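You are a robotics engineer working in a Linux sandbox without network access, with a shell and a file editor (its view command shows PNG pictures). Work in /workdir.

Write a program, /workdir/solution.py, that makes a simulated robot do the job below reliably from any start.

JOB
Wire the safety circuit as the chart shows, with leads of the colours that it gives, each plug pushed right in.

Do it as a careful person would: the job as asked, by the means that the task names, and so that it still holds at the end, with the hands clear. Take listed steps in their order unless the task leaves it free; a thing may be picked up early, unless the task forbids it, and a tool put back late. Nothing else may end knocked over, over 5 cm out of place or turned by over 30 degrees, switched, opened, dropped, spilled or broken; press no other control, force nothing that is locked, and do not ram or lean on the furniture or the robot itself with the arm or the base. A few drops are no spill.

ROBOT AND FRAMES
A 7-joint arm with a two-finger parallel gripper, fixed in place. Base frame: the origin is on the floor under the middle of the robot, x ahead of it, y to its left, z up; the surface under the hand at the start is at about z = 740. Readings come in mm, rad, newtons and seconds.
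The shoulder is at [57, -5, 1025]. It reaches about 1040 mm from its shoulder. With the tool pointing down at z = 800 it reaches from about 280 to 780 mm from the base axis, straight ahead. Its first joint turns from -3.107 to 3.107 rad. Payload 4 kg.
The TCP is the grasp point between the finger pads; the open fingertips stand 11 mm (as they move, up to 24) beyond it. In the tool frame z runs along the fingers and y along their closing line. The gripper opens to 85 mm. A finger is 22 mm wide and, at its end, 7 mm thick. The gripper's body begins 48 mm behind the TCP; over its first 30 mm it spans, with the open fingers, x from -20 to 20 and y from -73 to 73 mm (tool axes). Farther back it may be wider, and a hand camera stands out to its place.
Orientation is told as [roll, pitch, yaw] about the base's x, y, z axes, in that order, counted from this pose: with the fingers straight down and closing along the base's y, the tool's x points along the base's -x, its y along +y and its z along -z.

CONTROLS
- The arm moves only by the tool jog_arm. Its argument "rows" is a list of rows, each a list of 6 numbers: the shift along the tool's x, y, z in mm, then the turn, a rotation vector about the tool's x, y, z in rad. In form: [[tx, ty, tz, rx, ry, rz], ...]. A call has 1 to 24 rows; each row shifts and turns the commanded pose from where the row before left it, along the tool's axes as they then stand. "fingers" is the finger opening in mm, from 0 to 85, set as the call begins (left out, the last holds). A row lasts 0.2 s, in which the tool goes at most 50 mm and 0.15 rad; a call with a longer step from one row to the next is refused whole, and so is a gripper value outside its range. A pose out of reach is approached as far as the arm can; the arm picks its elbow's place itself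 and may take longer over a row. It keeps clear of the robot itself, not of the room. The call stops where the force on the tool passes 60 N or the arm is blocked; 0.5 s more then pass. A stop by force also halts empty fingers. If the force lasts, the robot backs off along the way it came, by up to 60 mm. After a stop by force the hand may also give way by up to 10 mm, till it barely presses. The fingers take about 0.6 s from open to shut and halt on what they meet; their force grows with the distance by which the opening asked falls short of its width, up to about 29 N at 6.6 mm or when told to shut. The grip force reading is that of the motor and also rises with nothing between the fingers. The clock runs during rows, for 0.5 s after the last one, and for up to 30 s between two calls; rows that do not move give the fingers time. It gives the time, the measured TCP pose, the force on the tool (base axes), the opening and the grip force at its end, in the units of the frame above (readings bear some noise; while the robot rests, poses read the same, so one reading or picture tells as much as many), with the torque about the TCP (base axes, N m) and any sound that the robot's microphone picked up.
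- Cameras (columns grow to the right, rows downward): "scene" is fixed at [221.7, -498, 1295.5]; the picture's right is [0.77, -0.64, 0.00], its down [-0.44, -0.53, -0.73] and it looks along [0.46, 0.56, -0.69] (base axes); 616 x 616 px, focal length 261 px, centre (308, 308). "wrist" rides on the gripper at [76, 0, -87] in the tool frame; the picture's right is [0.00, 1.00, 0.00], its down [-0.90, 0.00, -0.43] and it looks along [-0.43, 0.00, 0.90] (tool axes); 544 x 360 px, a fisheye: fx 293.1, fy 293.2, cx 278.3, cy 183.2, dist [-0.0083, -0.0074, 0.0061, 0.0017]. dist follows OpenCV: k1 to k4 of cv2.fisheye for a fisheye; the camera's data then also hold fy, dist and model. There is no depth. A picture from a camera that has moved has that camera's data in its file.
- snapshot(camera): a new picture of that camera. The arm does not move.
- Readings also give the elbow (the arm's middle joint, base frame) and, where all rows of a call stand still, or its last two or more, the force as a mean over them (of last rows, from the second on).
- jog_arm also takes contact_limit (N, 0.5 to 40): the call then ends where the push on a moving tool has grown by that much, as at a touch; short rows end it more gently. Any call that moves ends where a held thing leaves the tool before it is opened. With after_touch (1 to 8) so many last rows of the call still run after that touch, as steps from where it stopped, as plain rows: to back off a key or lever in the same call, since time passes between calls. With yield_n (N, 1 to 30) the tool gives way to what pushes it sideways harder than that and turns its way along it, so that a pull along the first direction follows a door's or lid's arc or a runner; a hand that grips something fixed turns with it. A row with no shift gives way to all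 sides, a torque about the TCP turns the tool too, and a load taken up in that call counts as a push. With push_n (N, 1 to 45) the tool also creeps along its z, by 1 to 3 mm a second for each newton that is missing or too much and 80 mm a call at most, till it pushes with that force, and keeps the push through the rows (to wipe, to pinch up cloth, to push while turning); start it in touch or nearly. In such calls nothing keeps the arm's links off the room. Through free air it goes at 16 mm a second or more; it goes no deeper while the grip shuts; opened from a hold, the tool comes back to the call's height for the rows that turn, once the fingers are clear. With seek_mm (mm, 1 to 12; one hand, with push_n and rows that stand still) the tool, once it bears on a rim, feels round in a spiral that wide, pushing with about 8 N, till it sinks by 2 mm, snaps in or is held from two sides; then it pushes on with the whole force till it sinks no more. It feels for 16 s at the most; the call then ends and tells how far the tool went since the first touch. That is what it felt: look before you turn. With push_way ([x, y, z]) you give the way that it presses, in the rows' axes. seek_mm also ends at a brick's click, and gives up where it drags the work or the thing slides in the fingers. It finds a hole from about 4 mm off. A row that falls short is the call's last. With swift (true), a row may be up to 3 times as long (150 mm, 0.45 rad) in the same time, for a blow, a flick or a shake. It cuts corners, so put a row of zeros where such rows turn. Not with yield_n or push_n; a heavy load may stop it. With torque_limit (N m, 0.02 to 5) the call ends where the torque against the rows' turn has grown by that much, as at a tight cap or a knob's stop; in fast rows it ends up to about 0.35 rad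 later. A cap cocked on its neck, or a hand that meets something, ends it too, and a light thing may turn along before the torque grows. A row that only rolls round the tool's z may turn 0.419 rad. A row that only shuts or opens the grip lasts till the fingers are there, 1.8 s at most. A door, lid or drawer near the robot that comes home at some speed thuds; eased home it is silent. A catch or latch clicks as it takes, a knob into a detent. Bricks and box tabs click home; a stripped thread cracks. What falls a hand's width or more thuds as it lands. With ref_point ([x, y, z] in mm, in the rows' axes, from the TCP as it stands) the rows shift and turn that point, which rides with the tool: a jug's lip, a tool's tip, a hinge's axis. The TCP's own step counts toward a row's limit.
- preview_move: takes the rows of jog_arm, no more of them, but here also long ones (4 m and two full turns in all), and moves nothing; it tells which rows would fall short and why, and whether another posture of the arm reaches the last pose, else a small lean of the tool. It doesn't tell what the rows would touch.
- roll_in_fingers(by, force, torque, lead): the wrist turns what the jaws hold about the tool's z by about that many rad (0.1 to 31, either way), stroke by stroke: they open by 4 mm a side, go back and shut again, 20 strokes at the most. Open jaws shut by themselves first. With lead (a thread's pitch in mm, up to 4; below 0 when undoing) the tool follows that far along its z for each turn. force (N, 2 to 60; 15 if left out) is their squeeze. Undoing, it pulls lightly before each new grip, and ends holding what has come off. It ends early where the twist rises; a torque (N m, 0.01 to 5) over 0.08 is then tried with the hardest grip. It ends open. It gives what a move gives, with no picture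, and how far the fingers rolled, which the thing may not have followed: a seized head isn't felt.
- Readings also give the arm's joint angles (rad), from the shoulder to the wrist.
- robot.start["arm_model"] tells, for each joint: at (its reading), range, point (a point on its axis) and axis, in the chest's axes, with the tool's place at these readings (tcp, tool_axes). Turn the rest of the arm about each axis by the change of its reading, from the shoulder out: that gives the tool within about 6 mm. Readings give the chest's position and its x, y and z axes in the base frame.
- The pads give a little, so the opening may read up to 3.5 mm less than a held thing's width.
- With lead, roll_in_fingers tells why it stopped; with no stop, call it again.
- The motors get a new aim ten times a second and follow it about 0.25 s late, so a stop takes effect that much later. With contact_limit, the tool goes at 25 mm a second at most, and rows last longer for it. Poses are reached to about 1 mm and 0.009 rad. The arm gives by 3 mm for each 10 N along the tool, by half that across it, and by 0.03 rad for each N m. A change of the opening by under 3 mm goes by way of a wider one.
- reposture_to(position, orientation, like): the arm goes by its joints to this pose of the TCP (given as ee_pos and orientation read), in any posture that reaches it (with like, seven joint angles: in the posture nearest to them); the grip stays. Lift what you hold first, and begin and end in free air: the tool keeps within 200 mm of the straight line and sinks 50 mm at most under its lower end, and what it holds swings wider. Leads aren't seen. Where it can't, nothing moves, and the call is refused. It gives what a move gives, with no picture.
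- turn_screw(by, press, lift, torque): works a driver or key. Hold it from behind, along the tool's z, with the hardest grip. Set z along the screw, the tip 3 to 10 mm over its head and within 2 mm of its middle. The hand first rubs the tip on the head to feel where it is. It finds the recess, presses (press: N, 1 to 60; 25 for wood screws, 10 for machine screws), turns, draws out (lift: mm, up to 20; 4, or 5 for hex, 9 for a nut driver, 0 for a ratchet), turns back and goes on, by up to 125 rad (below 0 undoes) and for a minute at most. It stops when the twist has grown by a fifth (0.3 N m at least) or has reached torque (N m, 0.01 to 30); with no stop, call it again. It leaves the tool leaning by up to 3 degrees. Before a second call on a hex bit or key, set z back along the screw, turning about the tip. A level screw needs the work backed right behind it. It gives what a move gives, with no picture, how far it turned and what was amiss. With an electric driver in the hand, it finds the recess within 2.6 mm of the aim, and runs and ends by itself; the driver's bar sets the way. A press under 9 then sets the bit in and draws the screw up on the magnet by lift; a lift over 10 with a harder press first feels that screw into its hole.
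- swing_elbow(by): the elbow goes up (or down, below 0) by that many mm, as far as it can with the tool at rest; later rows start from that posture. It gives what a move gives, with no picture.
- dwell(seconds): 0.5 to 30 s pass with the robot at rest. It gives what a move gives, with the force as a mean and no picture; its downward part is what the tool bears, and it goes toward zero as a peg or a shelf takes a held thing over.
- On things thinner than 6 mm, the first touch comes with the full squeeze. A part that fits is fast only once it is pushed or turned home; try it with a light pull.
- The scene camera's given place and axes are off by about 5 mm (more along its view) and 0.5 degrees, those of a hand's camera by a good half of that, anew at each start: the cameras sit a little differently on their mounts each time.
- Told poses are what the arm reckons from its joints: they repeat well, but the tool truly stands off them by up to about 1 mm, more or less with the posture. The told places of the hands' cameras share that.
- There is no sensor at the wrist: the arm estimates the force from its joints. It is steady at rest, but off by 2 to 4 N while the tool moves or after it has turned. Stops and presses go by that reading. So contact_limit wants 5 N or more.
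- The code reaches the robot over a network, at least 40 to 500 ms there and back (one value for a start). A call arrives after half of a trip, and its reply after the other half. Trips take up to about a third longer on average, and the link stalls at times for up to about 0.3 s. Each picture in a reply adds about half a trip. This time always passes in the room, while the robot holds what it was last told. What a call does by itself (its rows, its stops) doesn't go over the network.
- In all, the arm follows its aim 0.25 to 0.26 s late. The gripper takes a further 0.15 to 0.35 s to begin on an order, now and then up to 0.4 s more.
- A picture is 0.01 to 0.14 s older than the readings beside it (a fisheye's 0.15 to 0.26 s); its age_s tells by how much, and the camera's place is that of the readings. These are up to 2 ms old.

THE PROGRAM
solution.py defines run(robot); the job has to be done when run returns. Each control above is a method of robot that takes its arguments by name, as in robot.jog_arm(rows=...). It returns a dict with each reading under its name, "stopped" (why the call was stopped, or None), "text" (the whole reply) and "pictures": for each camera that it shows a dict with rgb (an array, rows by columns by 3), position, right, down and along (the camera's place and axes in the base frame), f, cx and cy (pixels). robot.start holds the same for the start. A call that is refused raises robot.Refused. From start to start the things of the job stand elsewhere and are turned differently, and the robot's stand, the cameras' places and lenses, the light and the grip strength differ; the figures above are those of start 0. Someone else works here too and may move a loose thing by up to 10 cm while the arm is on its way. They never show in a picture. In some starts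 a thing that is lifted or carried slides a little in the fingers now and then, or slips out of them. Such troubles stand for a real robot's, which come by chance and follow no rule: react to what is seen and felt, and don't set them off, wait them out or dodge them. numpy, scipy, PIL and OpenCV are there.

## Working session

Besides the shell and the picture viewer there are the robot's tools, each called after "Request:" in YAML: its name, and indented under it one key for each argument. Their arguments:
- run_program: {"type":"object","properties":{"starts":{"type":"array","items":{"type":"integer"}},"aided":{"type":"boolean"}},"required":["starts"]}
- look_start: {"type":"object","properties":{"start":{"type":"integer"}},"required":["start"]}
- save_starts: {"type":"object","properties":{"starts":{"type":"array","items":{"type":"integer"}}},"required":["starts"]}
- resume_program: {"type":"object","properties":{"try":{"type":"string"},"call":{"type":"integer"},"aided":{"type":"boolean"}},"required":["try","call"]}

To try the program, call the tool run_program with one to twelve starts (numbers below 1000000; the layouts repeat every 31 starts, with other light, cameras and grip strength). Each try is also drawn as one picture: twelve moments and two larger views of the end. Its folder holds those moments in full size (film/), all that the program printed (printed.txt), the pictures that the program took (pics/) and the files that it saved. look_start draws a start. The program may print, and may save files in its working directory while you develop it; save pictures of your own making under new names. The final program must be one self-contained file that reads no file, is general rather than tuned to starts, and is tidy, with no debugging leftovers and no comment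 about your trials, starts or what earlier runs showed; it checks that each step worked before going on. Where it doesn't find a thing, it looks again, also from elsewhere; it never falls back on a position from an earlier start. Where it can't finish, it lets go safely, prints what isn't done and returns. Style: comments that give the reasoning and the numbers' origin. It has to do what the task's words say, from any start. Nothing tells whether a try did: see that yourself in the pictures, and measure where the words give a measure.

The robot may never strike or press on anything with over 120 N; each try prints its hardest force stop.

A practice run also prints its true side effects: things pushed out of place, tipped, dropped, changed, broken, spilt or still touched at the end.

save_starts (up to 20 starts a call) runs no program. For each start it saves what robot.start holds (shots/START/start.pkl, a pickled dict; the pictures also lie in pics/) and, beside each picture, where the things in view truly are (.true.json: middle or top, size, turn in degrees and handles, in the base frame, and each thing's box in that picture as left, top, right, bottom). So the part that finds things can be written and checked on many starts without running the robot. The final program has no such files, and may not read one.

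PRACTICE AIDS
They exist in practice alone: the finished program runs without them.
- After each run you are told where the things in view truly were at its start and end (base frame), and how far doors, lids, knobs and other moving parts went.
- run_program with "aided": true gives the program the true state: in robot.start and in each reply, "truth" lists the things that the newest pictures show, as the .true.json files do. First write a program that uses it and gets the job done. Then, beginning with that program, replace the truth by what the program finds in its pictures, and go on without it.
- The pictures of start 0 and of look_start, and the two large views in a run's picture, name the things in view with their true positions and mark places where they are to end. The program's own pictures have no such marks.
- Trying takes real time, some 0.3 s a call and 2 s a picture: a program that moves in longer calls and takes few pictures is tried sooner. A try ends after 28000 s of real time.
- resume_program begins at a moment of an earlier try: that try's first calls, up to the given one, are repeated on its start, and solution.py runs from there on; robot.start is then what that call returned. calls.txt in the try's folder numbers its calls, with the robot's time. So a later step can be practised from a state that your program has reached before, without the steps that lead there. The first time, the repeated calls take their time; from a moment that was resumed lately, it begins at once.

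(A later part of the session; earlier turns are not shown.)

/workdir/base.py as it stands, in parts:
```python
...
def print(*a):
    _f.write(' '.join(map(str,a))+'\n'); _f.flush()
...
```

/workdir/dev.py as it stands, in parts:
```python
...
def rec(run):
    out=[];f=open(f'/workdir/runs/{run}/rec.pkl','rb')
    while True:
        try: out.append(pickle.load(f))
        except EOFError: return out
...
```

```bash
cd /workdir && cat src/p5_grasp.py src/p6_job.py
```

```text
# ---------------------------------------------------------------- planning a grasp

# Boxes round what the hand must not touch, as Board.point() counts: least and greatest corner.
OBSTACLES = np.array([
    [(-8, -334, 0), (90, 334, 4)],          # base plate
    [(0, -316, 0), (82, 316, 60)],          # modules
    [(36, 246, 0), (86, 298, 116)],         # stop button
    [(38, 155, 0), (86, 215, 97)],          # gate switch
    [(38, -295, 0), (86, -165, 97)],        # reset button and lamp
    [(95, -335, 0), (300, 335, 100)],       # the chart, which leans back, in two steps
    [(150, -335, 0), (300, 335, 270)]], float)


def hand_hull(gap):
    """Points on the hand's underside, in the tool's axes."""
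    def ring(xs, ys, z):
        return [(x, side * y, z) for x in xs for y in ys for side in (1, -1)]

    half = gap / 2
    return np.array(
        ring((-11, 0, 11), (half, half + FINGER_THICKNESS), FINGER_TIP - 13 * (gap / OPEN) ** 2)
        + ring((-13, 0, 13), (half + 14,), 3) + ring((-18, 0, 18), (half + 24, half + 34), -25)
        + ring((-20, 0, 20), range(13, 74, 20), -48)                    # the gripper's body
        + ring((-54, -38, 38), (0, 20, 40), -73)
        + ring((62,), (0, 25), -90) + ring((85,), (0, 25), -80) + ring((98,), (0, 25), -100))  # camera


def clearance(board, seated, position, axes, gap):
    """The hand's distance from the board, the chart and the seated plugs."""
    plugs = [[(-BARREL_END, SOCKET_LEFT[plug.socket] - PLUG_RADIUS, 0),
              (0, SOCKET_LEFT[plug.socket] + PLUG_RADIUS, SOCKET_HEIGHT + PLUG_RADIUS)]
             for plug in seated]
    boxes = np.concatenate([OBSTACLES, np.reshape(plugs, (-1, 2, 3))])
    points = board.local(position + hand_hull(gap) @ axes.T)[:, None]
    outside = np.maximum(np.maximum(boxes[:, 0] - points, points - boxes[:, 1]), 0)
    return np.linalg.norm(outside, axis=-1).min()


@dataclass
class Grasp:
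    position: np.ndarray
    axes: np.ndarray
    opening: float
    crowding: float     # how much of other leads is under or between the fingers, in square mm


def place_fingers(shot, centre, yaw, radius):
    """Where the fingers best come down beside something round that lies along yaw.

    Returns the point midway between them, their opening, and the crowding.
    """
    cell = 0.5
    along = np.arange(-FINGER_HALF_WIDTH - 1.5, FINGER_HALF_WIDTH + 2, cell)
    aside = np.arange(radius + 1, radius + 22, cell)
    play = np.arange(0.5, 9, cell)[:, None]
    under = (aside > radius + play - 1) & (aside < radius + play + FINGER_THICKNESS + 1)
    between = aside <= radius + play - 1
    chosen, crowding = [], 0.0
    for way in (heading(yaw + np.pi / 2), heading(yaw - np.pi / 2)):
        coloured, = shot.flatten([shot.coloured], grid(centre, heading(yaw), along, way, aside))
        taken = (under | between) @ (coloured > 0.6).sum(axis=0) * cell ** 2
        # 5 mm of play is ample for the errors of the picture and of the arm together.
        best = np.argmin(taken + 1.5 * (play[:, 0] - 5) ** 2)
        chosen.append(centre + (radius + play[best]) * way)
        crowding += taken[best]
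    return np.mean(chosen, axis=0), np.linalg.norm(chosen[0] - chosen[1]), crowding


def over_table(centre, axes, opening, table):
    """The TCP's place with the fingers round centre and their lowest corner just off the table."""
    corner = np.abs(axes[2, :2]) @ [FINGER_HALF_WIDTH, opening / 2 + FINGER_THICKNESS]
    beyond = min((centre[2] - table - 0.8 - corner) / -axes[2, 2], 6)
    return centre - (FINGER_TIP - beyond) * axes[:, 2]


class Hold:
    """Where a plug sits in the tool's axes. The flat pads set it midway and square between them."""

    def __init__(self, plug, position, axes):
        self.colour = plug.colour
        self.middle = (plug.middle - position) @ axes * [1, 0, 1]
        self.axis = unit(plug.axis @ axes * [1, 0, 1])

    def plug_pose(self, position, axes):
        x, y, z = axes @ self.axis
        return Plug(self.colour, position + axes @ self.middle, np.arctan2(y, x), np.arcsin(z))

    def tool_pose(self, tip, yaw):
        """The tool's pose that has the plug level, pointing along yaw, and its pin's end at tip."""
        axes = hand_axes(yaw, np.arctan2(self.axis[2], self.axis[0]))
        return tip - axes @ (self.middle + (PIN_END - BARREL_MIDDLE) * self.axis), axes

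    def prior(self, position, axes):
        """For fit_plug: the plug may have slid or swivelled along the pads, but hardly across."""
        def misfit(plug):
            return np.r_[((plug.middle - position) @ axes - self.middle) / [3, 0.5, 1],
                         (plug.axis @ axes - self.axis) / [0.05, 0.02, 0.05]]
        return misfit


# ---------------------------------------------------------------- the job

class Wiring:
    """Does the job, and knows at any time how far it has got."""

    LEANS = (0.08, 0.16, 0.24, 0.32, 0.4, 0.48)
    CARRY_HEIGHT = 70.0     # of a held plug: over the seated ones and the modules

    def __init__(self, robot):
        self.arm = Arm(robot)
        self.board = None
        self.leads = []

    @property
    def seated(self):
        return [plug for leads in self.leads for plug in leads.seated]

    # ---- moving and looking

    def travel(self, position, axes, **options):
        """Move through free air, over the top of the board where that is in the way."""
        arm, poses = self.arm, [(position, axes)]
        if self.board:
            turn = Rotation.from_matrix(arm.axes.T @ axes).as_rotvec()
            room = [clearance(self.board, self.seated, arm.position + share * (position - arm.position),
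                              arm.axes @ Rotation.from_rotvec(share * turn).as_matrix(), gap)
                    for share in np.linspace(0, 1, 30)
                    for gap in (arm.gap, options.get("fingers", arm.gap))]
            if min(room) < 12:
                high = [-np.inf, -np.inf, self.board.table + 165]
                poses[:0] = [(np.maximum(arm.position, high), arm.axes), (np.maximum(position, high), axes)]
        if not arm.follow(poses, wait=1, **options):
            raise Setback("the hand was stopped on its way")

    def view(self, eye, yaw, lean):
        """Take a picture with the camera as near to eye as reach and room allow."""
        axes = hand_axes(yaw, lean)
        position = eye - axes @ self.arm.camera
        while self.arm.spare_reach(position, axes) < 15:
            position -= 5 * unit(self.arm.to_wrist(position, axes) * [1, 1, 0])
        while self.board and clearance(self.board, self.seated, position, axes, OPEN) < 15:
            position += 5 * UP
        self.travel(position, axes, fingers=OPEN)
        return self.arm.look()

    # ---- getting to know the place

    def locate_board(self):
        # With the camera on the board's side, the last joint works in the middle of its range.
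        # The half turn to there has to go the way that unwinds it.
        self.arm.move(self.arm.position, hand_axes(np.copysign(np.pi / 2, self.arm.wrist_angle), 0))
        for x, y in ((600, 40), (520, -120), (520, 200), (700, 40)):
            first = self.view(np.array([x, y, TABLE + 420.0]), 0, LOOK_DOWN)
            self.board = board = find_board(first, TABLE)
            if board is None:
                continue
            # Views from different sides tell the camera's error apart from the board's place.
            views = ((-90, 200, 0, 0.6), (-110, 60, 0.8, 0.45), (-90, 0, 0, 0.6),
                     (-110, -60, -0.8, 0.45), (-90, -200, 0, 0.6))
            shots = [self.view(board.point(inward, left, 180), board.yaw + yaw, lean)
                     for inward, left, yaw, lean in views]
            fit = calibrate([first] + shots, board)
            if fit:
                self.board, self.arm.mount_error = fit
                dbg('CAL', [float(v) for v in (*self.board.origin, self.board.yaw, *self.arm.mount_error)])
                return
        raise GiveUp("the board was not found")

    def learn_wires(self):
        board = self.board
        for inward, left in itertools.product((30, -20), (0, -110, 110)):
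            wires = read_chart(self.view(board.point(inward, left, 400), board.yaw, 0.82), board.table)
            if wires:
                break
        else:
            raise GiveUp("the chart could not be read")
        dbg('CHART', wires)
        shot = self.view(board.point(-130, 0, 440), board.yaw, 0.3)
        for colour in COLOURS:
            own = [(a, b) for each, a, b in wires if each == colour]
            if own:
                self.leads.append(Leads(colour, own, find_plugs(shot, board, colour, [])[:2 * len(own)]))

    def survey(self, leads):
        """Find all plugs of a colour in one picture, and which of them are joined."""
        board, known, complete = self.board, leads.plugs, 0
        # Shift inward, to the left and up, and turn, from the view that should do.
        for *shift, yaw in ((0, 0, 0, 0), (30, 50, 40, 0), (-50, -50, 40, 0), (-30, 0, 0, 1.2),
                            (-30, 0, 0, -1.2), (0, 170, 90, 0), (0, -170, 90, 0), (-130, 0, 90, 0)):
            spots = [plug.middle for plug in known] or board.sockets[np.ravel(leads.wires)]
            inward, left, _ = board.local(np.array(spots)).T
            # Leads reach about 200 back from their plugs.
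            eye = board.point(*np.add(shift, [inward.max() - 95, (left.min() + left.max()) / 2, 350]))
            # High up and far to the side, the arm would come near the scene camera's stand.
            eye[1] = np.clip(eye[1], -360, 360)
            shot = self.view(eye, board.yaw + yaw, 0.25)
            found = leads.seated + find_plugs(shot, board, leads.colour, self.seated)
            if len(found) >= leads.count:
                leads.update(found[:leads.count], shot, board)
                known, complete = leads.plugs, complete + 1
                if leads.certainty > 8 or complete == 3:
                    return
            else:
                known = leads.plugs + found
        if not complete:
            raise Setback(f"not all {leads.colour} plugs were found")

    def measure(self, plug):
        """Refine a loose plug's pose from two near views. Returns the one from straight above."""
        aside = heading(plug.yaw + np.pi / 2)
        aside *= -np.sign(aside @ (plug.middle - self.arm.shoulder))
        shots = [self.view(plug.middle + 185 * UP + shift, plug.yaw, 0.3) for shift in (60 * aside, 0)]
        near = [each for each in find_plugs(shots[-1], self.board, plug.colour, self.seated)
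                if each.distance(plug) < 12]
        if not near:
            raise Setback("the plug is no longer where it was seen")
        fit = fit_plug(shots, min(near, key=plug.distance), lying_on(self.board.table))
        dbg('MEASURE', plug.colour, fit.at(29.5), np.degrees(fit.yaw), np.degrees(fit.climb), 'support', fit.support, 'moved', fit.distance(plug))
        if fit.support < 0.4:
            raise Setback("the two views of the plug disagree")
        plug.take_pose(fit)
        return shots[-1]

    # ---- handling a plug

    def socket_pose(self, socket, lean):
        axes = hand_axes(self.board.yaw, lean)
        return self.board.sockets[socket] - 19 * self.board.inward - 20 * axes[:, 2], axes

    def plan_grasp(self, shot, centre, yaw, radius, least_lean=0.0):
        """The most upright grasp from above that the arm can reach and has room for, or None."""
        middle, opening, crowding = place_fingers(shot, centre, yaw, radius)
        for roll, lean in itertools.product((0, 0.1, -0.1), self.LEANS):
            axes = hand_axes(yaw, lean, roll)
            position = over_table(middle, axes, opening, self.board.table)
            if (lean >= least_lean and self.arm.spare_reach(position + 50 * UP, axes) > 0
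                    and clearance(self.board, self.seated, position, axes, opening) > 2):
                return Grasp(position, axes, opening, crowding)
        return None

    def close_on(self, grasp):
        arm = self.arm
        self.travel(grasp.position + 55 * UP, grasp.axes, fingers=float(grasp.opening))
        arm.settle(grasp.position + 15 * UP, grasp.axes, step=20)
        if not arm.move(grasp.position, grasp.axes, step=5, contact_limit=8):
            dbg('TOUCH', arm.position - grasp.position)
            if arm.position[2] > grasp.position[2] + 4:
                raise Setback("a finger came down on something")
        elif arm.position[2] > grasp.position[2] + 0.6:
            arm.move(grasp.position, grasp.axes)
        arm.set_fingers(0)
        dbg('CLOSED', arm.position - grasp.position, 'gap', arm.gap, 'F', arm.force)

    def pick_up(self, plug, socket):
        """Grip a loose plug by its barrel."""
        shot = self.measure(plug)
        least_lean = next((lean for lean in self.LEANS
                           if self.arm.spare_reach(*self.socket_pose(socket, lean)) > 25), self.LEANS[-1])
        # Beyond 28 the fingers would meet the module before the plug is home.
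        grasps = {along: self.plan_grasp(shot, plug.at(along), plug.yaw, PLUG_RADIUS, least_lean)
                  for along in range(16, 29, 2)}
        costs = {along: grasp.crowding + abs(along - 24) for along, grasp in grasps.items() if grasp}
        if not costs:
            raise Setback("there is no room to grip the plug")
        grasp = grasps[min(costs, key=costs.get)]
        dbg('GRASP', min(costs, key=costs.get), 'opening', grasp.opening, 'crowding', grasp.crowding, 'lean', grasp.axes[2, :2])
        self.close_on(grasp)
        if not self.holds_plug():
            raise Setback("the fingers did not shut on the plug alone")
        return Hold(plug, self.arm.position, self.arm.axes)

    def holds_plug(self):
        return abs(self.arm.gap - 12.4) < 1.5

    def carry(self, plug, hold, socket):
        """Bring the held plug in front of its socket, and see how it sits in the fingers then."""
        arm, board = self.arm, self.board
        lift = (board.table + self.CARRY_HEIGHT - plug.middle[2]) * UP
        poses = [(arm.position + lift, arm.axes)]
        inward = board.local(plug.middle)[0]
        if inward > -45:
            poses.append((poses[0][0] - (inward + 50) * board.inward, arm.axes))
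        position, axes = hold.tool_pose(board.sockets[socket] - 14 * board.inward, board.yaw)
        poses += [(position + (self.CARRY_HEIGHT - SOCKET_HEIGHT) * UP, axes), (position, axes)]
        if not arm.follow(poses, step=22, wait=1) or not self.holds_plug():
            raise Setback("the plug was lost on the way")
        shot = arm.look()
        expected = hold.plug_pose(*shot.tool)
        seen = fit_plug([shot], expected, hold.prior(*shot.tool))
        dbg('INHAND', (seen.middle - expected.middle), 'tip', seen.at(PIN_END) - expected.at(PIN_END), 'climb', np.degrees(seen.climb), 'yaw', np.degrees(seen.yaw), 'support', seen.support, 'centre', seen.at(29.5))
        plug.take_pose(expected)
        if seen.support < 0.5 or abs(seen.climb) > 0.3:
            raise Setback("the plug has slid too far in the fingers")
        return Hold(seen, *shot.tool)

    def insert(self, hold, socket):
        """Feel the pin into the socket and push it home."""
        arm, board = self.arm, self.board
        mouth = board.sockets[socket]

        def tip():
            return hold.plug_pose(arm.position, arm.axes).at(PIN_END)

        def depth():
            return (tip() - mouth) @ board.inward

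        # The mouth's chamfer takes a pin that is 2 mm off. The height is the least sure.
        for left, up in ((0, 0), (0, 3), (0, -3), (3, 0), (-3, 0), (0, 6), (0, -6)):
            aim = mouth + left * board.left + up * UP
            arm.settle(*hold.tool_pose(aim - 5 * board.inward, board.yaw))
            # On the face, these 8 mm only bend the arm, with about 15 N.
            arm.move(*hold.tool_pose(aim + 8 * board.inward, board.yaw), step=3, wait=2, pressing=True)
            dbg('PROBE', left, up, 'tip', tip() - mouth, 'F', arm.force)
            if not self.holds_plug():
                raise Setback("the plug was lost at the socket")
            if depth() > 3:
                break
            arm.move(*hold.tool_pose(aim - 5 * board.inward, board.yaw), step=5)
        else:
            raise Setback("the pin did not find the socket")
        aim = tip() - depth() * board.inward
        arm.heard = ""
        pin = PIN_END - BARREL_END
        for beyond in (7, 11, 15):
            arm.move(*hold.tool_pose(aim + (pin + beyond) * board.inward, board.yaw),
                     step=3, wait=2, pressing=True)
            dbg('PUSH', beyond, 'tip', tip() - mouth, 'F', arm.force, arm.heard)
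            if "snap" in arm.heard:
                break
        arm.move(arm.position, arm.axes, pressing=True)

    def let_go(self):
        """Open just enough, for neighbours may be near, and rise clear of everything."""
        arm = self.arm
        arm.set_fingers(min(max(arm.gap + 5, 22), OPEN))
        rise = self.board.table + MODULE_HEIGHT + FINGER_TIP + 16 - arm.position[2]
        if rise > 0:
            arm.move(arm.position + rise * UP, step=20)

    def protrusion(self, shot, colour, socket):
        """How far a plug of this colour stands out of the socket, or None if there is none."""
        board = self.board
        home = seated_plug(board, colour, socket)

        def prior(plug):
            inward, left, up = board.local(plug.middle) - board.local(home.middle)
            return np.array([inward / 10, left / 1.0, up / 0.5, wrap(plug.yaw - board.yaw) / 0.03,
                             plug.climb / 0.02])

        fits = [fit_plug([shot], Plug(colour, home.middle - out * board.inward, board.yaw), prior)
                for out in (0, 5, 10, 15)]
        fit = max(fits, key=lambda each: each.support)
        dbg('SEATED', colour, socket, fit.middle - home.middle, [(round(float((home.middle - f.middle)[0]), 1), round(float(f.support), 2)) for f in fits])
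        return (home.middle - fit.middle) @ board.inward if fit.support > 0.4 else None

    def plug_in(self, plug, socket):
        dbg('MOVE', plug.colour, plug.middle, '->', socket)
        hold = self.carry(plug, self.pick_up(plug, socket), socket)
        self.insert(hold, socket)
        self.let_go()
        shot = self.view(self.board.point(-35, SOCKET_LEFT[socket], 205), self.board.yaw, 0.3)
        if self.protrusion(shot, plug.colour, socket) is None:
            raise Setback("the plug did not stay in its socket")
        plug.take_pose(seated_plug(self.board, plug.colour, socket))

    # ---- the order of work

    def next_wire(self):
        """The leads and the wire to go on with, or None when all are made.

        A wire that is made lies over the table between its sockets, so the best to take next is
        one that buries few plugs of the other leads and whose own plugs they would bury.
        """
        def buried(wire, moves):
            inward, left, _ = self.board.local(np.array([plug.middle for plug, _ in moves])).T
            inside = np.minimum(SOCKET_LEFT[wire[0]] - left, left - SOCKET_LEFT[wire[1]])
            return np.sum(np.clip(inside / 50 + 1, 0, 1) * np.clip((inward + 240) / 80, 0, 1))

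        jobs = [(leads, wire, moves) for leads in self.leads
                for wire, moves in leads.plan(self.board).items()]

        def cost(job):
            _, wire, moves = job
            return len(moves), sum(buried(wire, other_moves) - 0.5 * buried(other_wire, moves)
                                   for _, other_wire, other_moves in jobs if other_wire != wire)

        return min(jobs, key=cost)[:2] if jobs else None

    def work(self):
        self.locate_board()
        self.learn_wires()
        for leads in self.leads:
            self.survey(leads)
        setbacks = 0
        while job := self.next_wire():
            leads, wire = job
            try:
                self.survey(leads)
                for plug, socket in leads.plan(self.board).get(wire, [])[:1]:
                    self.plug_in(plug, socket)
            except Setback as setback:
                dbg('SETBACK', setback)
                setbacks += 1
                self.let_go()
                if setbacks > 5:
                    raise GiveUp(str(setback))
        self.view(self.board.point(-120, 0, 400), self.board.yaw, 0.3)


def run(robot):
    wiring = Wiring(robot)
    try:
        wiring.work()
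    except (GiveUp, Setback) as reason:
        print("Stopped:", reason)
    print(len(wiring.seated), "plugs are in")
```

```bash
cd /workdir && cat src/hook.py dev.py show.py t2.py; ls; ls runs shots
```

```text
# ===== development hook
import pickle as _pk, time as _tm
_log = open('log.txt', 'w'); _rec = open('rec.pkl', 'wb'); _now = [0, 0]
def dbg(*a):
    _log.write('[%d %.0f] ' % tuple(_now) + ' '.join(str(np.round(x, 2).tolist()) if isinstance(x, (np.ndarray, float, np.floating)) else str(x) for x in a) + '\n'); _log.flush()
class _Spy:
    def __init__(s, r):
        s._r = r; s.start = r.start; s.Refused = r.Refused
        _pk.dump(('start', {}, dict(r.start)), _rec)
    def __getattr__(s, n):
        def f(**k):
            try: r = getattr(s._r, n)(**k)
            except s.Refused as e:
                dbg('REFUSED', n, e); _now[0] += 1; _pk.dump((n, k, {'refused': str(e)}), _rec); raise
            _now[0] += 1; _now[1] = r.get('time', _now[1])
            _pk.dump((n, k, dict(r)), _rec); _rec.flush()
            if 'ee_pos' in r:
                dbg('  .', n[:3], len(k.get('rows', [])), {a: b for a, b in k.items() if a not in ('rows', 'like')} or '', r['ee_pos'], r['orientation'], 'F', r['ft_force'], 'g', r['finger_gap'], 'j7', r['joint angles'][6], r.get('heard') or '', r['stopped'] or '')
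            return r
        return f
_run = run
def run(robot):
    t = _tm.time(); c = _tm.process_time()
    _run(_Spy(robot))
    dbg('END real', _tm.time() - t, 'cpu', _tm.process_time() - c)
import glob,pickle,sys,json
from PIL import Image
for f in sorted(glob.glob('/workdir/src/p*.py')): exec(compile(open(f).read(),f,'exec'))
def dbg(*a): print(*[np.round(x,2).tolist() if isinstance(x,(np.ndarray,float,np.floating)) else x for x in a])
def rec(run):
    out=[];f=open(f'/workdir/runs/{run}/rec.pkl','rb')
    while True:
        try: out.append(pickle.load(f))
        except EOFError: return out
def shots_of(run,err=np.zeros(6),only=None):
    out={};M=[];cam=None
    for i,(n,k,r) in enumerate(rec(run)):
        if 'ee_pos' in r:
            last=r;A=Rotation.from_euler('xyz',r['orientation']).as_matrix()*[-1,1,-1];p=np.array(r['ee_pos'])
            if cam is None: cam=(r['pictures']['wrist']['position']-p)@A
        if n=='snapshot' and k['camera']=='wrist':
            d=r['pictures']['wrist'];C=nearest_rotation([d['right'],d['down'],d['along']]);M.append(C@A)
            if only is not None and i not in only: continue
            B=C.T@nearest_rotation(np.sum(M,0));s=Shot(d,(p+B@cam,C),(p,B),err);s.truth=r.get('truth');s.gap=last['finger_gap'];out[i]=s
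    return out
def calib(run):
    l=[x for x in open(f'/workdir/runs/{run}/log.txt') if ' CAL ' in x][-1];v=eval(l.split(' CAL ')[1]);return Board(v[:3],v[3]),np.array(v[4:])
def sheet(ims,cols,name='v/a.png',scale=1):
    h=max(i.shape[0] for i in ims);w=max(i.shape[1] for i in ims)
    W=np.zeros((h*-(-len(ims)//cols),w*cols,3),np.uint8)
    for k,i in enumerate(ims):
        if i.ndim==2:i=np.dstack([i]*3)
        W[k//cols*h:k//cols*h+i.shape[0],k%cols*w:k%cols*w+i.shape[1]]=np.clip(i,0,255)
    if scale!=1:W=cv2.resize(W,None,fx=scale,fy=scale,interpolation=cv2.INTER_AREA if scale<1 else cv2.INTER_CUBIC)
    Image.fromarray(W).save('/workdir/'+name)
BGR={'red':(255,255,0),'yellow':(255,0,255),'blue':(0,255,255),'green':(255,128,0)}
def draw(s,plugs=(),curves=(),k=2):
    im=cv2.resize(s.rgb,None,fx=k,fy=k,interpolation=cv2.INTER_CUBIC).clip(0,255).astype(np.uint8)
    px=lambda P:np.round((s.project(P)+.5)*k-.5).astype(np.int32)
    for p in plugs:
        for q in px(outline(p,s.origin)[0]): cv2.circle(im,tuple(q.tolist()),1 if k>2 else 0,BGR[p.colour],-1)
        cv2.circle(im,tuple(px(p.at(PIN_END)).tolist()),2,BGR[p.colour],-1)
    for i,c in enumerate(curves): cv2.polylines(im,[px(c)],False,[(255,255,255),(0,0,0)][i%2],1)
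    return im
# python show.py RUN idx,idx,a-b [cols] [scale]
from dev import *
run=sys.argv[1];want=[]
for t in sys.argv[2].split(','):
    a=t.split('-');want+=range(int(a[0]),int(a[-1])+1)
L=[]
for i,(n,k,r) in enumerate(rec(run)):
    if i in want and n=='snapshot':
        im=np.array(r['pictures'][k['camera']]['rgb']).copy();cv2.putText(im,str(i),(240,345),0,.8,(255,255,255),2);L.append(im)
sheet(L,int(sys.argv[3]) if len(sys.argv)>3 else 3,scale=float(sys.argv[4]) if len(sys.argv)>4 else 1)
from dev import *
import re
L=[];D=[]
for run in sys.argv[1:]:
    b,e=calib(run);I={int(l[1:].split()[0]):l for l in open(f'runs/{run}/log.txt') if 'INHAND' in l};S=shots_of(run,e,I);out=[]
    for i,l in I.items():
        c=np.array(eval(l.split('centre')[1]));d=np.array(eval(re.search(r'INHAND (\[.*?\])',l)[1]));s=S[i]
        col=max(COLOURS,key=lambda k:sample(s.cover[k],s.project(c+np.array([[8,0,0],[-20,0,0],[-25,0,0]]))).sum())
        exp=Plug(col,c-d-[3,0,0],b.yaw);h=Hold(exp,*s.tool);exp=h.plug_pose(*s.tool);f=fit_plug([s],exp,h.prior(*s.tool))
        out.append([i,*(f.middle-exp.middle)[[0,2]],(f.at(59)-exp.at(59))[2],np.degrees(f.climb),f.support])
        if len(out)%4==1:L.append(draw(s,[f],k=5)[140*5:290*5,245*5:315*5])
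    out=np.array(out);print(run);np.set_printoptions(linewidth=200,suppress=True,precision=1);print(out.T)
sheet(L[:10],5)
__pycache__
ba0.py
base.py
cal.pkl
cal7.pkl
cam.py
dev.py
m1.py
m2.py
mk.sh
pics
runs
shots
show.py
solution.py
src
start0
t1.py
t2.py
v
x0.npy
runs:
002_start0
003_start0
004_start0
005_start0
006_start0
006_start1
006_start10
006_start13
006_start3
006_start9
007_start0
007_start1
007_start10
007_start13
007_start3
007_start9
008_start0
008_start1
008_start10

shots:
0
1
10
11
12
13
14
15
2
3
4
5
6
7
8
9
```

View /workdir/start0/pics/000_scene.png

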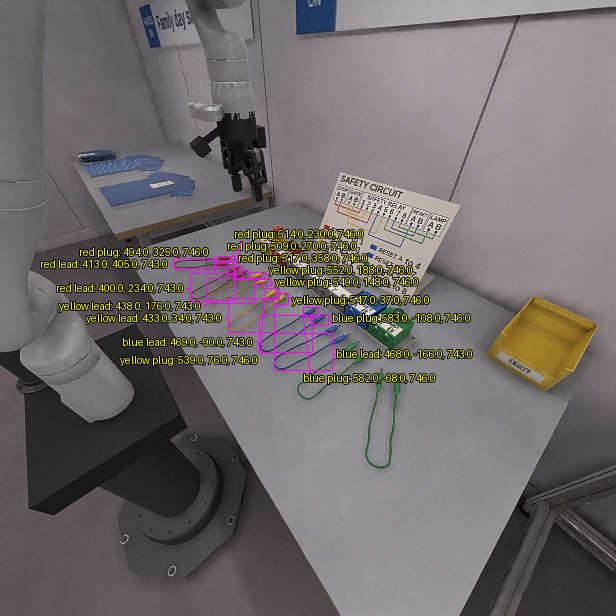

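```bash
cd /workdir && ls runs/008_start1 runs/008_start1/film; grep -v '  \. ' runs/008_start1/log.txt | grep -v found | cut -c1-220 | head -120
```

```text
runs/008_start1:
calls.txt
film
film.png
log.txt
pics
printed.txt
rec.pkl
solution.py

runs/008_start1/film:
00_0s.png
01_26s.png
02_67s.png
03_90s.png
04_135s.png
05_170s.png
06_240s.png
07_298s.png
08_415s.png
09_515s.png
10_675s.png
11_724s.png
[13 26] CAL [643.5840252752162, 50.02312393706329, 773.5367952634988, -0.0004363123232184226, -1.3633584750520085, 2.751823143110166, -1.1518708869105678, -0.0011535724438634543, 0.0004478324443410258, 0.0030149287094922
[15 30] CHART [('red', 0, 4), ('red', 1, 6), ('yellow', 2, 5), ('yellow', 3, 8), ('blue', 7, 12), ('green', 9, 14), ('blue', 10, 13), ('green', 11, 15)]
[19 38] PAIR red [(None, [546.0, 300.0], -26), (None, [459.0, 406.0], 26), (None, [563.0, 336.0], -26), (None, [477.0, 370.0], 25)] [([(0, 1, 70), (2, 3, 70)], 132.6), ([(0, 2, 12), (1, 3, 16)], 0.0), ([(1, 2, 70), (0, 3
[21 43] PAIR yellow [(None, [560.0, 140.0], 1), (None, [561.0, 100.0], 1), (None, [561.0, 184.0], 13), (None, [552.0, 223.0], 13)] [([(0, 1, 12), (2, 3, 11)], 0.0), ([(0, 2, 70), (1, 3, 70)], 126.8), ([(1, 2, 12), (0, 3,
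[23 47] PAIR blue [(None, [561.0, 27.0], 8), (None, [536.0, -117.0], -67), (None, [559.0, 46.0], 7), (None, [574.0, -92.0], -34)] [([(0, 1, 19), (2, 3, 29)], 37.1), ([(0, 2, 17), (1, 3, 13)], 0.0), ([(1, 2, 30), (0, 3, 1
[25 51] PAIR green [(None, [559.0, -210.0], -22), (None, [642.0, -330.0], -29), (None, [623.0, -365.0], -29), (None, [574.0, -173.0], -22)] [([(0, 1, 70), (2, 3, 70)], 61.9), ([(0, 2, 70), (1, 3, 70)], 61.9), ([(1, 2, 28
[27 56] PAIR blue [(None, [536.0, -117.0], -67), (None, [560.0, 28.0], 8), (None, [558.0, 47.0], 7), (None, [573.0, -91.0], -35)] [([(0, 1, 19), (2, 3, 31)], 51.7), ([(0, 2, 29), (1, 3, 19)], 49.0), ([(1, 2, 16), (0, 3, 
[27 56] MOVE blue [535.59, -116.59, 745.99] -> 10
[31 64] MEASURE blue [537.75, -120.17, 745.84] -66.86 -0.35 support 1.0 moved 1.3
[31 64] GRASP 24 opening 23.0 crowding 0.0 lean [0.08, -0.0]
[35 72] CLOSED [0.02, -0.42, -0.14] gap 12.1 F [-0.1, -1.6, -0.2]
[37 76] INHAND [-4.36, -0.05, -2.58] tip [-4.69, -0.27, 1.95] climb 8.14 yaw -0.51 support 0.7699999809265137 centre [596.03, -34.27, 771.93]
[41 84] PROBE 0 0 tip [5.16, 0.07, -0.13] F [-8.3, -1.4, 0.5]
[42 86] PUSH 7 tip [12.5, -0.09, -3.33] F [-20.6, -0.9, 3.4] heard: snap
[47 94] SEATED blue 10 [0.01, -0.01, 0.35] [(-0.0, 1.0), (0.2, 1.0), (2.3, 0.81), (5.9, 0.56)]
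[49 97] PAIR blue [(10, [627.0, -35.0], 0), (None, [599.0, -83.0], -49), (None, [561.0, 27.0], 11), (None, [559.0, 46.0], 7)] [([(0, 1, 10), (2, 3, 15)], 0.0), ([(0, 2, 29), (1, 3, 70)], 99.4), ([(1, 2, 70), (0, 3, 70)],
[49 97] MOVE blue [598.76, -82.96, 746.01] -> 13
[53 104] MEASURE blue [601.17, -85.79, 746.16] -49.09 -0.6 support 1.0 moved 0.79
[53 104] GRASP 24 opening 23.0 crowding 0.0 lean [0.08, 0.0]
[58 115] CLOSED [0.43, 0.18, 0.56] gap 12.8 F [-0.1, 0.4, 0.7]
[60 119] INHAND [-1.16, -0.02, -0.53] tip [-1.16, -0.09, -0.73] climb -0.33 yaw -0.4 support 0.7699999809265137 centre [598.43, -152.42, 773.48]
[63 125] PROBE 0 0 tip [6.9, -0.19, -0.91] F [-4.4, 0.5, -2.5]
[64 128] PUSH 7 tip [14.86, -0.14, -1.13] F [-18.1, 3.1, 3.5] heard: snap
[69 134] SEATED blue 13 [0.49, 0.17, 0.43] [(-0.5, 0.98), (1.0, 0.97), (2.3, 0.83), (6.8, 0.56)]
[71 139] PAIR yellow [(None, [561.0, 184.0], 13), (None, [560.0, 141.0], 1), (None, [552.0, 223.0], 13), (None, [561.0, 101.0], 2)] [([(0, 1, 70), (2, 3, 70)], 145.0), ([(0, 2, 11), (1, 3, 12)], 0.0), ([(1, 2, 11), (0, 3
[71 139] MOVE yellow [560.96, 184.28, 746.07] -> 5
[75 146] MEASURE yellow [563.75, 184.5, 745.9] 13.34 -0.72 support 1.0 moved 0.62
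[75 146] GRASP 24 opening 23.0 crowding 0.0 lean [0.08, 0.0]
[81 157] CLOSED [-0.6, 0.02, 0.06] gap 12.8 F [0.2, 0.8, -0.1]
[83 160] INHAND [-0.92, 0.34, 0.58] tip [-0.93, -0.23, -0.17] climb -1.46 yaw -0.77 support 0.7099999785423279 centre [599.5, 135.42, 774.19]
[85 164] PROBE 0 0 tip [6.79, -0.19, -0.7] F [-4.7, 0.1, 0.6]
[86 167] PUSH 7 tip [14.84, -0.22, -0.78] F [-17.8, -0.5, 6.4] heard: snap
[91 174] SEATED yellow 5 [0.32, -0.03, 0.5] [(-0.3, 1.0), (0.9, 1.0), (2.9, 0.83), (2.1, 0.5)]
[93 177] PAIR yellow [(5, [627.0, 135.0], 0), (None, [554.0, 224.0], 29), (None, [561.0, 101.0], 1), (None, [560.0, 141.0], 2)] [([(0, 1, 6), (2, 3, 70)], 0.0), ([(0, 2, 13), (1, 3, 70)], 22.6), ([(1, 2, 70), (0, 3, 9)],
[93 177] MOVE yellow [554.45, 224.21, 746.09] -> 2
[97 184] MEASURE yellow [556.55, 225.21, 746.2] 29.12 -0.65 support 1.0 moved 0.73
[97 184] GRASP 24 opening 23.0 crowding 0.0 lean [0.08, 0.0]
[103 195] CLOSED [-0.82, 0.61, -0.14] gap 12.1 F [0.0, 0.9, 1.1]
[105 198] INHAND [-0.75, 0.14, -0.81] tip [-0.77, 0.16, 0.23] climb 1.83 yaw -0.14 support 0.7599999904632568 centre [599.89, 251.99, 772.47]
[109 205] PROBE 0 0 tip [7.85, -0.05, 0.54] F [-5.5, 0.0, 1.2]
[110 208] PUSH 7 tip [14.87, -0.11, -0.38] F [-18.2, -1.9, 5.4] heard: snap
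[115 215] SEATED yellow 2 [0.19, -0.02, 0.58] [(-0.2, 0.97), (0.6, 0.97), (3.1, 0.83), (5.9, 0.56)]
[117 219] PAIR blue [(10, [627.0, -35.0], 0), (13, [627.0, -152.0], 0), (None, [559.0, 43.0], 29), (None, [565.0, 15.0], 46)] [([(0, 1, 41), (2, 3, 16)], 0.0), ([(0, 2, 70), (1, 3, 32)], 69.0), ([(1, 2, 70), (0, 3, 70)],
[117 219] MOVE blue [564.66, 14.87, 746.04] -> 12
[121 226] MEASURE blue [566.82, 16.82, 746.15] 45.9 -0.26 support 1.0 moved 0.3
[121 226] GRASP 24 opening 23.0 crowding 0.25 lean [0.08, 0.0]
[127 236] CLOSED [-0.03, 0.43, -0.54] gap 12.4 F [0.2, 1.4, -0.3]
[129 240] INHAND [-1.24, 0.11, -0.8] tip [-1.24, -0.14, -0.48] climb 0.79 yaw -0.42 support 0.7200000286102295 centre [598.77, -118.21, 772.63]
[131 245] PROBE 0 0 tip [6.83, 0.2, -0.08] F [-5.3, 1.4, -1.4]
[132 248] PUSH 7 tip [14.62, 0.13, -1.33] F [-17.7, 0.7, 2.5] heard: snap
[137 255] SEATED blue 12 [-1.24, 0.15, 0.22] [(-0.6, 0.94), (1.2, 0.95), (2.5, 0.83), (5.9, 0.5)]
[139 258] PAIR blue [(10, [627.0, -35.0], 0), (13, [627.0, -152.0], 0), (12, [627.0, -118.0], 0), (None, [555.0, 44.0], 46)] [([(0, 1, 15), (2, 3, 13)], 0.0), ([(0, 2, 14), (1, 3, 18)], 21.8), ([(1, 2, 16), (0, 3, 23)], 
[139 258] MOVE blue [555.02, 43.8, 746.02] -> 7
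[143 265] MEASURE blue [556.91, 45.75, 745.71] 45.56 -0.14 support 1.0 moved 0.42
[143 265] GRASP 24 opening 23.0 crowding 0.0 lean [0.08, 0.0]
[149 276] CLOSED [0.34, -0.31, 0.36] gap 12.1 F [-0.8, -1.6, 1.2]
[151 280] INHAND [-1.19, -0.07, -1.05] tip [-1.19, -0.22, -0.85] climb 0.38 yaw -0.18 support 0.6700000166893005 centre [598.82, 66.9, 772.3]
[153 285] PROBE 0 0 tip [7.28, -0.12, -0.97] F [-5.1, -2.2, -2.1]
[154 287] PUSH 7 tip [14.38, 0.0, -1.36] F [-20.1, -1.9, 3.8] heard: snap
[159 294] SEATED blue 7 [-0.17, 0.0, 0.37] [(0.2, 1.0), (0.2, 1.0), (2.3, 0.84), (5.8, 0.5)]
[161 298] PAIR yellow [(5, [627.0, 135.0], 0), (2, [627.0, 252.0], 0), (None, [561.0, 101.0], 1), (None, [560.0, 141.0], 1)] [([(0, 1, 10), (2, 3, 14)], 0.0), ([(0, 2, 70), (1, 3, 26)], 94.7), ([(1, 2, 70), (0, 3, 70)], 
[161 298] MOVE yellow [560.34, 140.75, 746.09] -> 3
[165 304] MEASURE yellow [563.01, 140.52, 746.34] 2.01 -0.2 support 0.7699999809265137 moved 0.66
[165 304] GRASP 24 opening 23.0 crowding 0.0 lean [0.08, 0.0]
[169 312] CLOSED [0.3, 0.63, 0.46] gap 12.8 F [0.8, 0.6, 0.1]
[171 316] INHAND [-0.92, -0.02, -0.44] tip [-0.93, 0.24, 0.22] climb 1.14 yaw 0.3 support 0.6499999761581421 centre [599.42, 217.72, 772.98]
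[173 321] PROBE 0 0 tip [5.75, -0.25, -0.01] F [-3.9, -1.0, -0.2]
[174 323] PUSH 7 tip [15.07, -0.14, -0.02] F [-15.3, -3.7, 2.9] heard: snap
[179 330] SEATED yellow 3 [-0.84, -0.03, 0.64] [(-0.2, 0.97), (0.8, 1.0), (3.2, 0.83), (6.2, 0.56)]
[181 333] PAIR yellow [(5, [627.0, 135.0], 0), (2, [627.0, 252.0], 0), (3, [627.0, 218.0], 0), (None, [566.0, 104.0], -36)] [([(0, 1, 9), (2, 3, 8)], 0.0), ([(0, 2, 9), (1, 3, 9)], 19.8), ([(1, 2, 70), (0, 3, 70)], 151.8
[181 333] MOVE yellow [566.18, 103.54, 746.08] -> 8
[185 340] MEASURE yellow [568.79, 101.87, 746.05] -35.08 -0.63 support 1.0 moved 0.38
[185 340] GRASP 24 opening 23.0 crowding 0.0 lean [0.08, 0.0]
[189 348] CLOSED [0.37, 0.19, 0.16] gap 12.4 F [1.1, 0.7, -1.1]
[191 352] INHAND [-0.72, 0.09, -0.62] tip [-0.72, -0.02, -0.26] climb 0.69 yaw -0.76 support 0.8500000238418579 centre [599.15, 32.67, 773.15]
[195 360] PROBE 0 0 tip [6.62, -0.15, -0.19] F [-4.0, 2.0, -1.6]
[196 362] PUSH 7 tip [14.86, -0.11, -0.65] F [-15.8, 0.9, 1.8] heard: snap
[201 369] SEATED yellow 8 [0.01, 0.09, 0.59] [(-0.0, 1.0), (0.5, 0.97), (3.1, 0.81), (5.9, 0.56)]
[203 373] PAIR red [(None, [546.0, 300.0], -26), (None, [459.0, 406.0], 26), (None, [563.0, 336.0], -26), (None, [477.0, 370.0], 25)] [([(0, 1, 70), (2, 3, 70)], 144.0), ([(0, 2, 11), (1, 3, 15)], 0.0), ([(1, 2, 70), (0,
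[203 373] MOVE red [545.91, 300.39, 746.04] -> 6
[207 380] MEASURE red [548.84, 298.64, 746.19] -25.83 -0.62 support 1.0 moved 0.6
[207 380] GRASP 24 opening 23.0 crowding 0.0 lean [0.08, 0.0]
[211 388] CLOSED [0.48, -0.5, 0.16] gap 12.8 F [1.2, -0.8, -0.1]
[213 393] INHAND [-2.53, 0.15, -1.26] tip [-2.58, 0.06, 0.53] climb 2.98 yaw -0.38 support 0.7400000095367432 centre [595.98, 102.15, 773.64]
[216 399] PROBE 0 0 tip [6.66, 0.07, -0.0] F [-3.6, 0.2, 0.1]
[217 402] PUSH 7 tip [12.21, -0.12, -2.21] F [-19.9, -1.8, 4.3] 
[218 403] PUSH 11 tip [14.22, -0.07, -3.9] F [-23.2, -2.2, 3.9] 
[219 405] PUSH 15 tip [16.01, 0.17, -4.26] F [-26.4, -1.6, 4.4] 
[224 418] SEATED red 6 [-3.7, -0.04, 0.64] [(3.7, 1.0), (3.7, 1.0), (5.1, 0.92), (6.8, 0.75)]
[226 421] PAIR red [(6, [627.0, 101.0], 0), (None, [547.0, 282.0], 50), (None, [476.0, 370.0], 26), (None, [459.0, 406.0], 26)] [([(0, 1, 13), (2, 3, 24)], 0.0), ([(0, 2, 70), (1, 3, 70)], 122.2), ([(1, 2, 70), (0, 3, 70
[226 421] MOVE red [547.01, 282.19, 746.06] -> 1
[230 428] MEASURE red [548.31, 283.21, 746.91] 49.34 -1.83 support 1.0 moved 1.81
[230 428] GRASP 24 opening 23.0 crowding 0.0 lean [0.08, 0.0]
[234 438] CLOSED [-0.48, 0.26, -0.34] gap 12.8 F [0.7, -0.8, -0.9]
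[236 442] INHAND [-0.57, 0.18, -1.1] tip [-0.61, 0.06, 0.27] climb 2.52 yaw 0.02 support 0.7900000214576721 centre [600.39, 304.79, 772.88]
[238 446] PROBE 0 0 tip [7.31, -0.26, -0.14] F [-3.9, -1.9, 0.1]
[239 448] PUSH 7 tip [14.78, 0.07, -0.47] F [-18.6, -5.1, 4.1] heard: snap
[244 455] SEATED red 1 [-0.23, -0.18, 0.5] [(0.2, 1.0), (0.3, 1.0), (2.8, 0.83), (1.4, 0.47)]
[246 460] PAIR green [(None, [641.0, -330.0], -28), (None, [622.0, -365.0], -28), (None, [559.0, -210.0], -22), (None, [574.0, -173.0], -22)] [([(0, 1, 29), (2, 3, 70)], 0.0), ([(0, 2, 70), (1, 3, 70)], 70.9), ([(1, 2, 7
[246 460] MOVE green [573.75, -172.74, 746.03] -> 9
[250 467] MEASURE green [576.34, -173.87, 746.26] -21.94 -0.38 support 1.0 moved 0.33
[250 467] GRASP 24 opening 23.0 crowding 0.0 lean [0.08, -0.0]
[254 476] CLOSED [-0.43, 0.25, 0.46] gap 12.8 F [0.7, 1.0, -1.7]
[256 480] INHAND [-3.48, 0.04, -2.38] tip [-3.82, -0.1, 2.33] climb 8.26 yaw -0.24 support 0.7300000190734863 centre [596.71, -1.04, 771.36]
[260 487] PROBE 0 0 tip [-2.93, 0.01, -1.21] F [-19.2, 1.6, 4.5]
[264 494] PROBE 0 3 tip [3.73, -0.24, 1.77] F [-7.4, 1.2, -1.3]
[265 496] PUSH 7 tip [13.33, 0.02, -1.8] F [-15.4, 1.1, 0.9] heard: snap
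[270 504] SEATED green 9 [-0.2, 0.03, 0.4] [(0.2, 1.0), (0.3, 1.0), (2.6, 0.84), (-2.2, 0.47)]
[272 507] PAIR green [(9, [627.0, -1.0], 0), (None, [561.0, -203.0], -58), (None, [641.0, -330.0], -29), (None, [622.0, -365.0], -29)] [([(0, 1, 28), (2, 3, 38)], 0.0), ([(0, 2, 70), (1, 3, 70)], 103.6), ([(1, 2, 70), (0
[272 507] MOVE green [561.38, -203.41, 745.99] -> 14
[276 515] MEASURE green [563.3, -206.26, 746.05] -57.63 -0.26 support 1.0 moved 0.52
[276 515] GRASP 24 opening 23.0 crowding 0.0 lean [0.08, 0.0]
[281 524] CLOSED [-0.73, -0.38, 0.16] gap 12.8 F [-1.1, -1.1, 1.3]
[283 528] INHAND [-4.66, -0.02, -2.74] tip [-5.12, -0.1, 2.58] climb 9.63 yaw 0.06 support 0.6899999976158142 centre [596.17, -204.42, 772.06]
[287 536] PROBE 0 0 tip [-2.4, -0.54, -2.1] F [-19.4, 1.6, 3.6]
[290 541] PROBE 0 3 tip [4.81, 0.07, 0.89] F [-9.1, -1.1, -0.7]
[291 544] PUSH 7 tip [13.37, 0.18, -2.12] F [-20.6, 1.5, 2.6] heard: snap
[296 550] SEATED green 14 [0.71, 0.15, 0.34] [(-0.7, 1.0), (0.9, 0.97), (2.2, 0.84), (6.7, 0.56)]
[298 555] PAIR red [(6, [627.0, 101.0], 0), (1, [627.0, 305.0], 0), (None, [476.0, 370.0], 26), (None, [459.0, 406.0], 26)] [([(0, 1, 10), (2, 3, 22)], 0.0), ([(0, 2, 70), (1, 3, 70)], 137.9), ([(1, 2, 70), (0, 3, 70)], 
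[298 555] MOVE red [476.34, 369.8, 746.08] -> 4
```

```bash
cd /workdir && python - <<'E'
from dev import *
R=rec('008_start1')
print([i for i,(n,k,r) in enumerate(R) if n=='snapshot'])
E
python show.py 008_start1 17,117,161,203,207,224,298,300,302 3 1
```

```text
[3, 5, 7, 9, 11, 13, 15, 17, 19, 21, 23, 25, 27, 29, 31, 37, 47, 49, 51, 53, 60, 69, 71, 73, 75, 83, 91, 93, 95, 97, 105, 115, 117, 119, 121, 129, 137, 139, 141, 143, 151, 159, 161, 163, 165, 171, 179, 181, 183, 185, 191, 201, 203, 205, 207, 213, 224, 226, 228, 230, 236, 244, 246, 248, 250, 256, 270, 272, 274, 276, 283, 296, 298, 300, 302, 308, 316, 318, 320, 322, 328, 336, 338, 340, 342, 349, 360, 362, 364, 366, 373, 384, 386]
```

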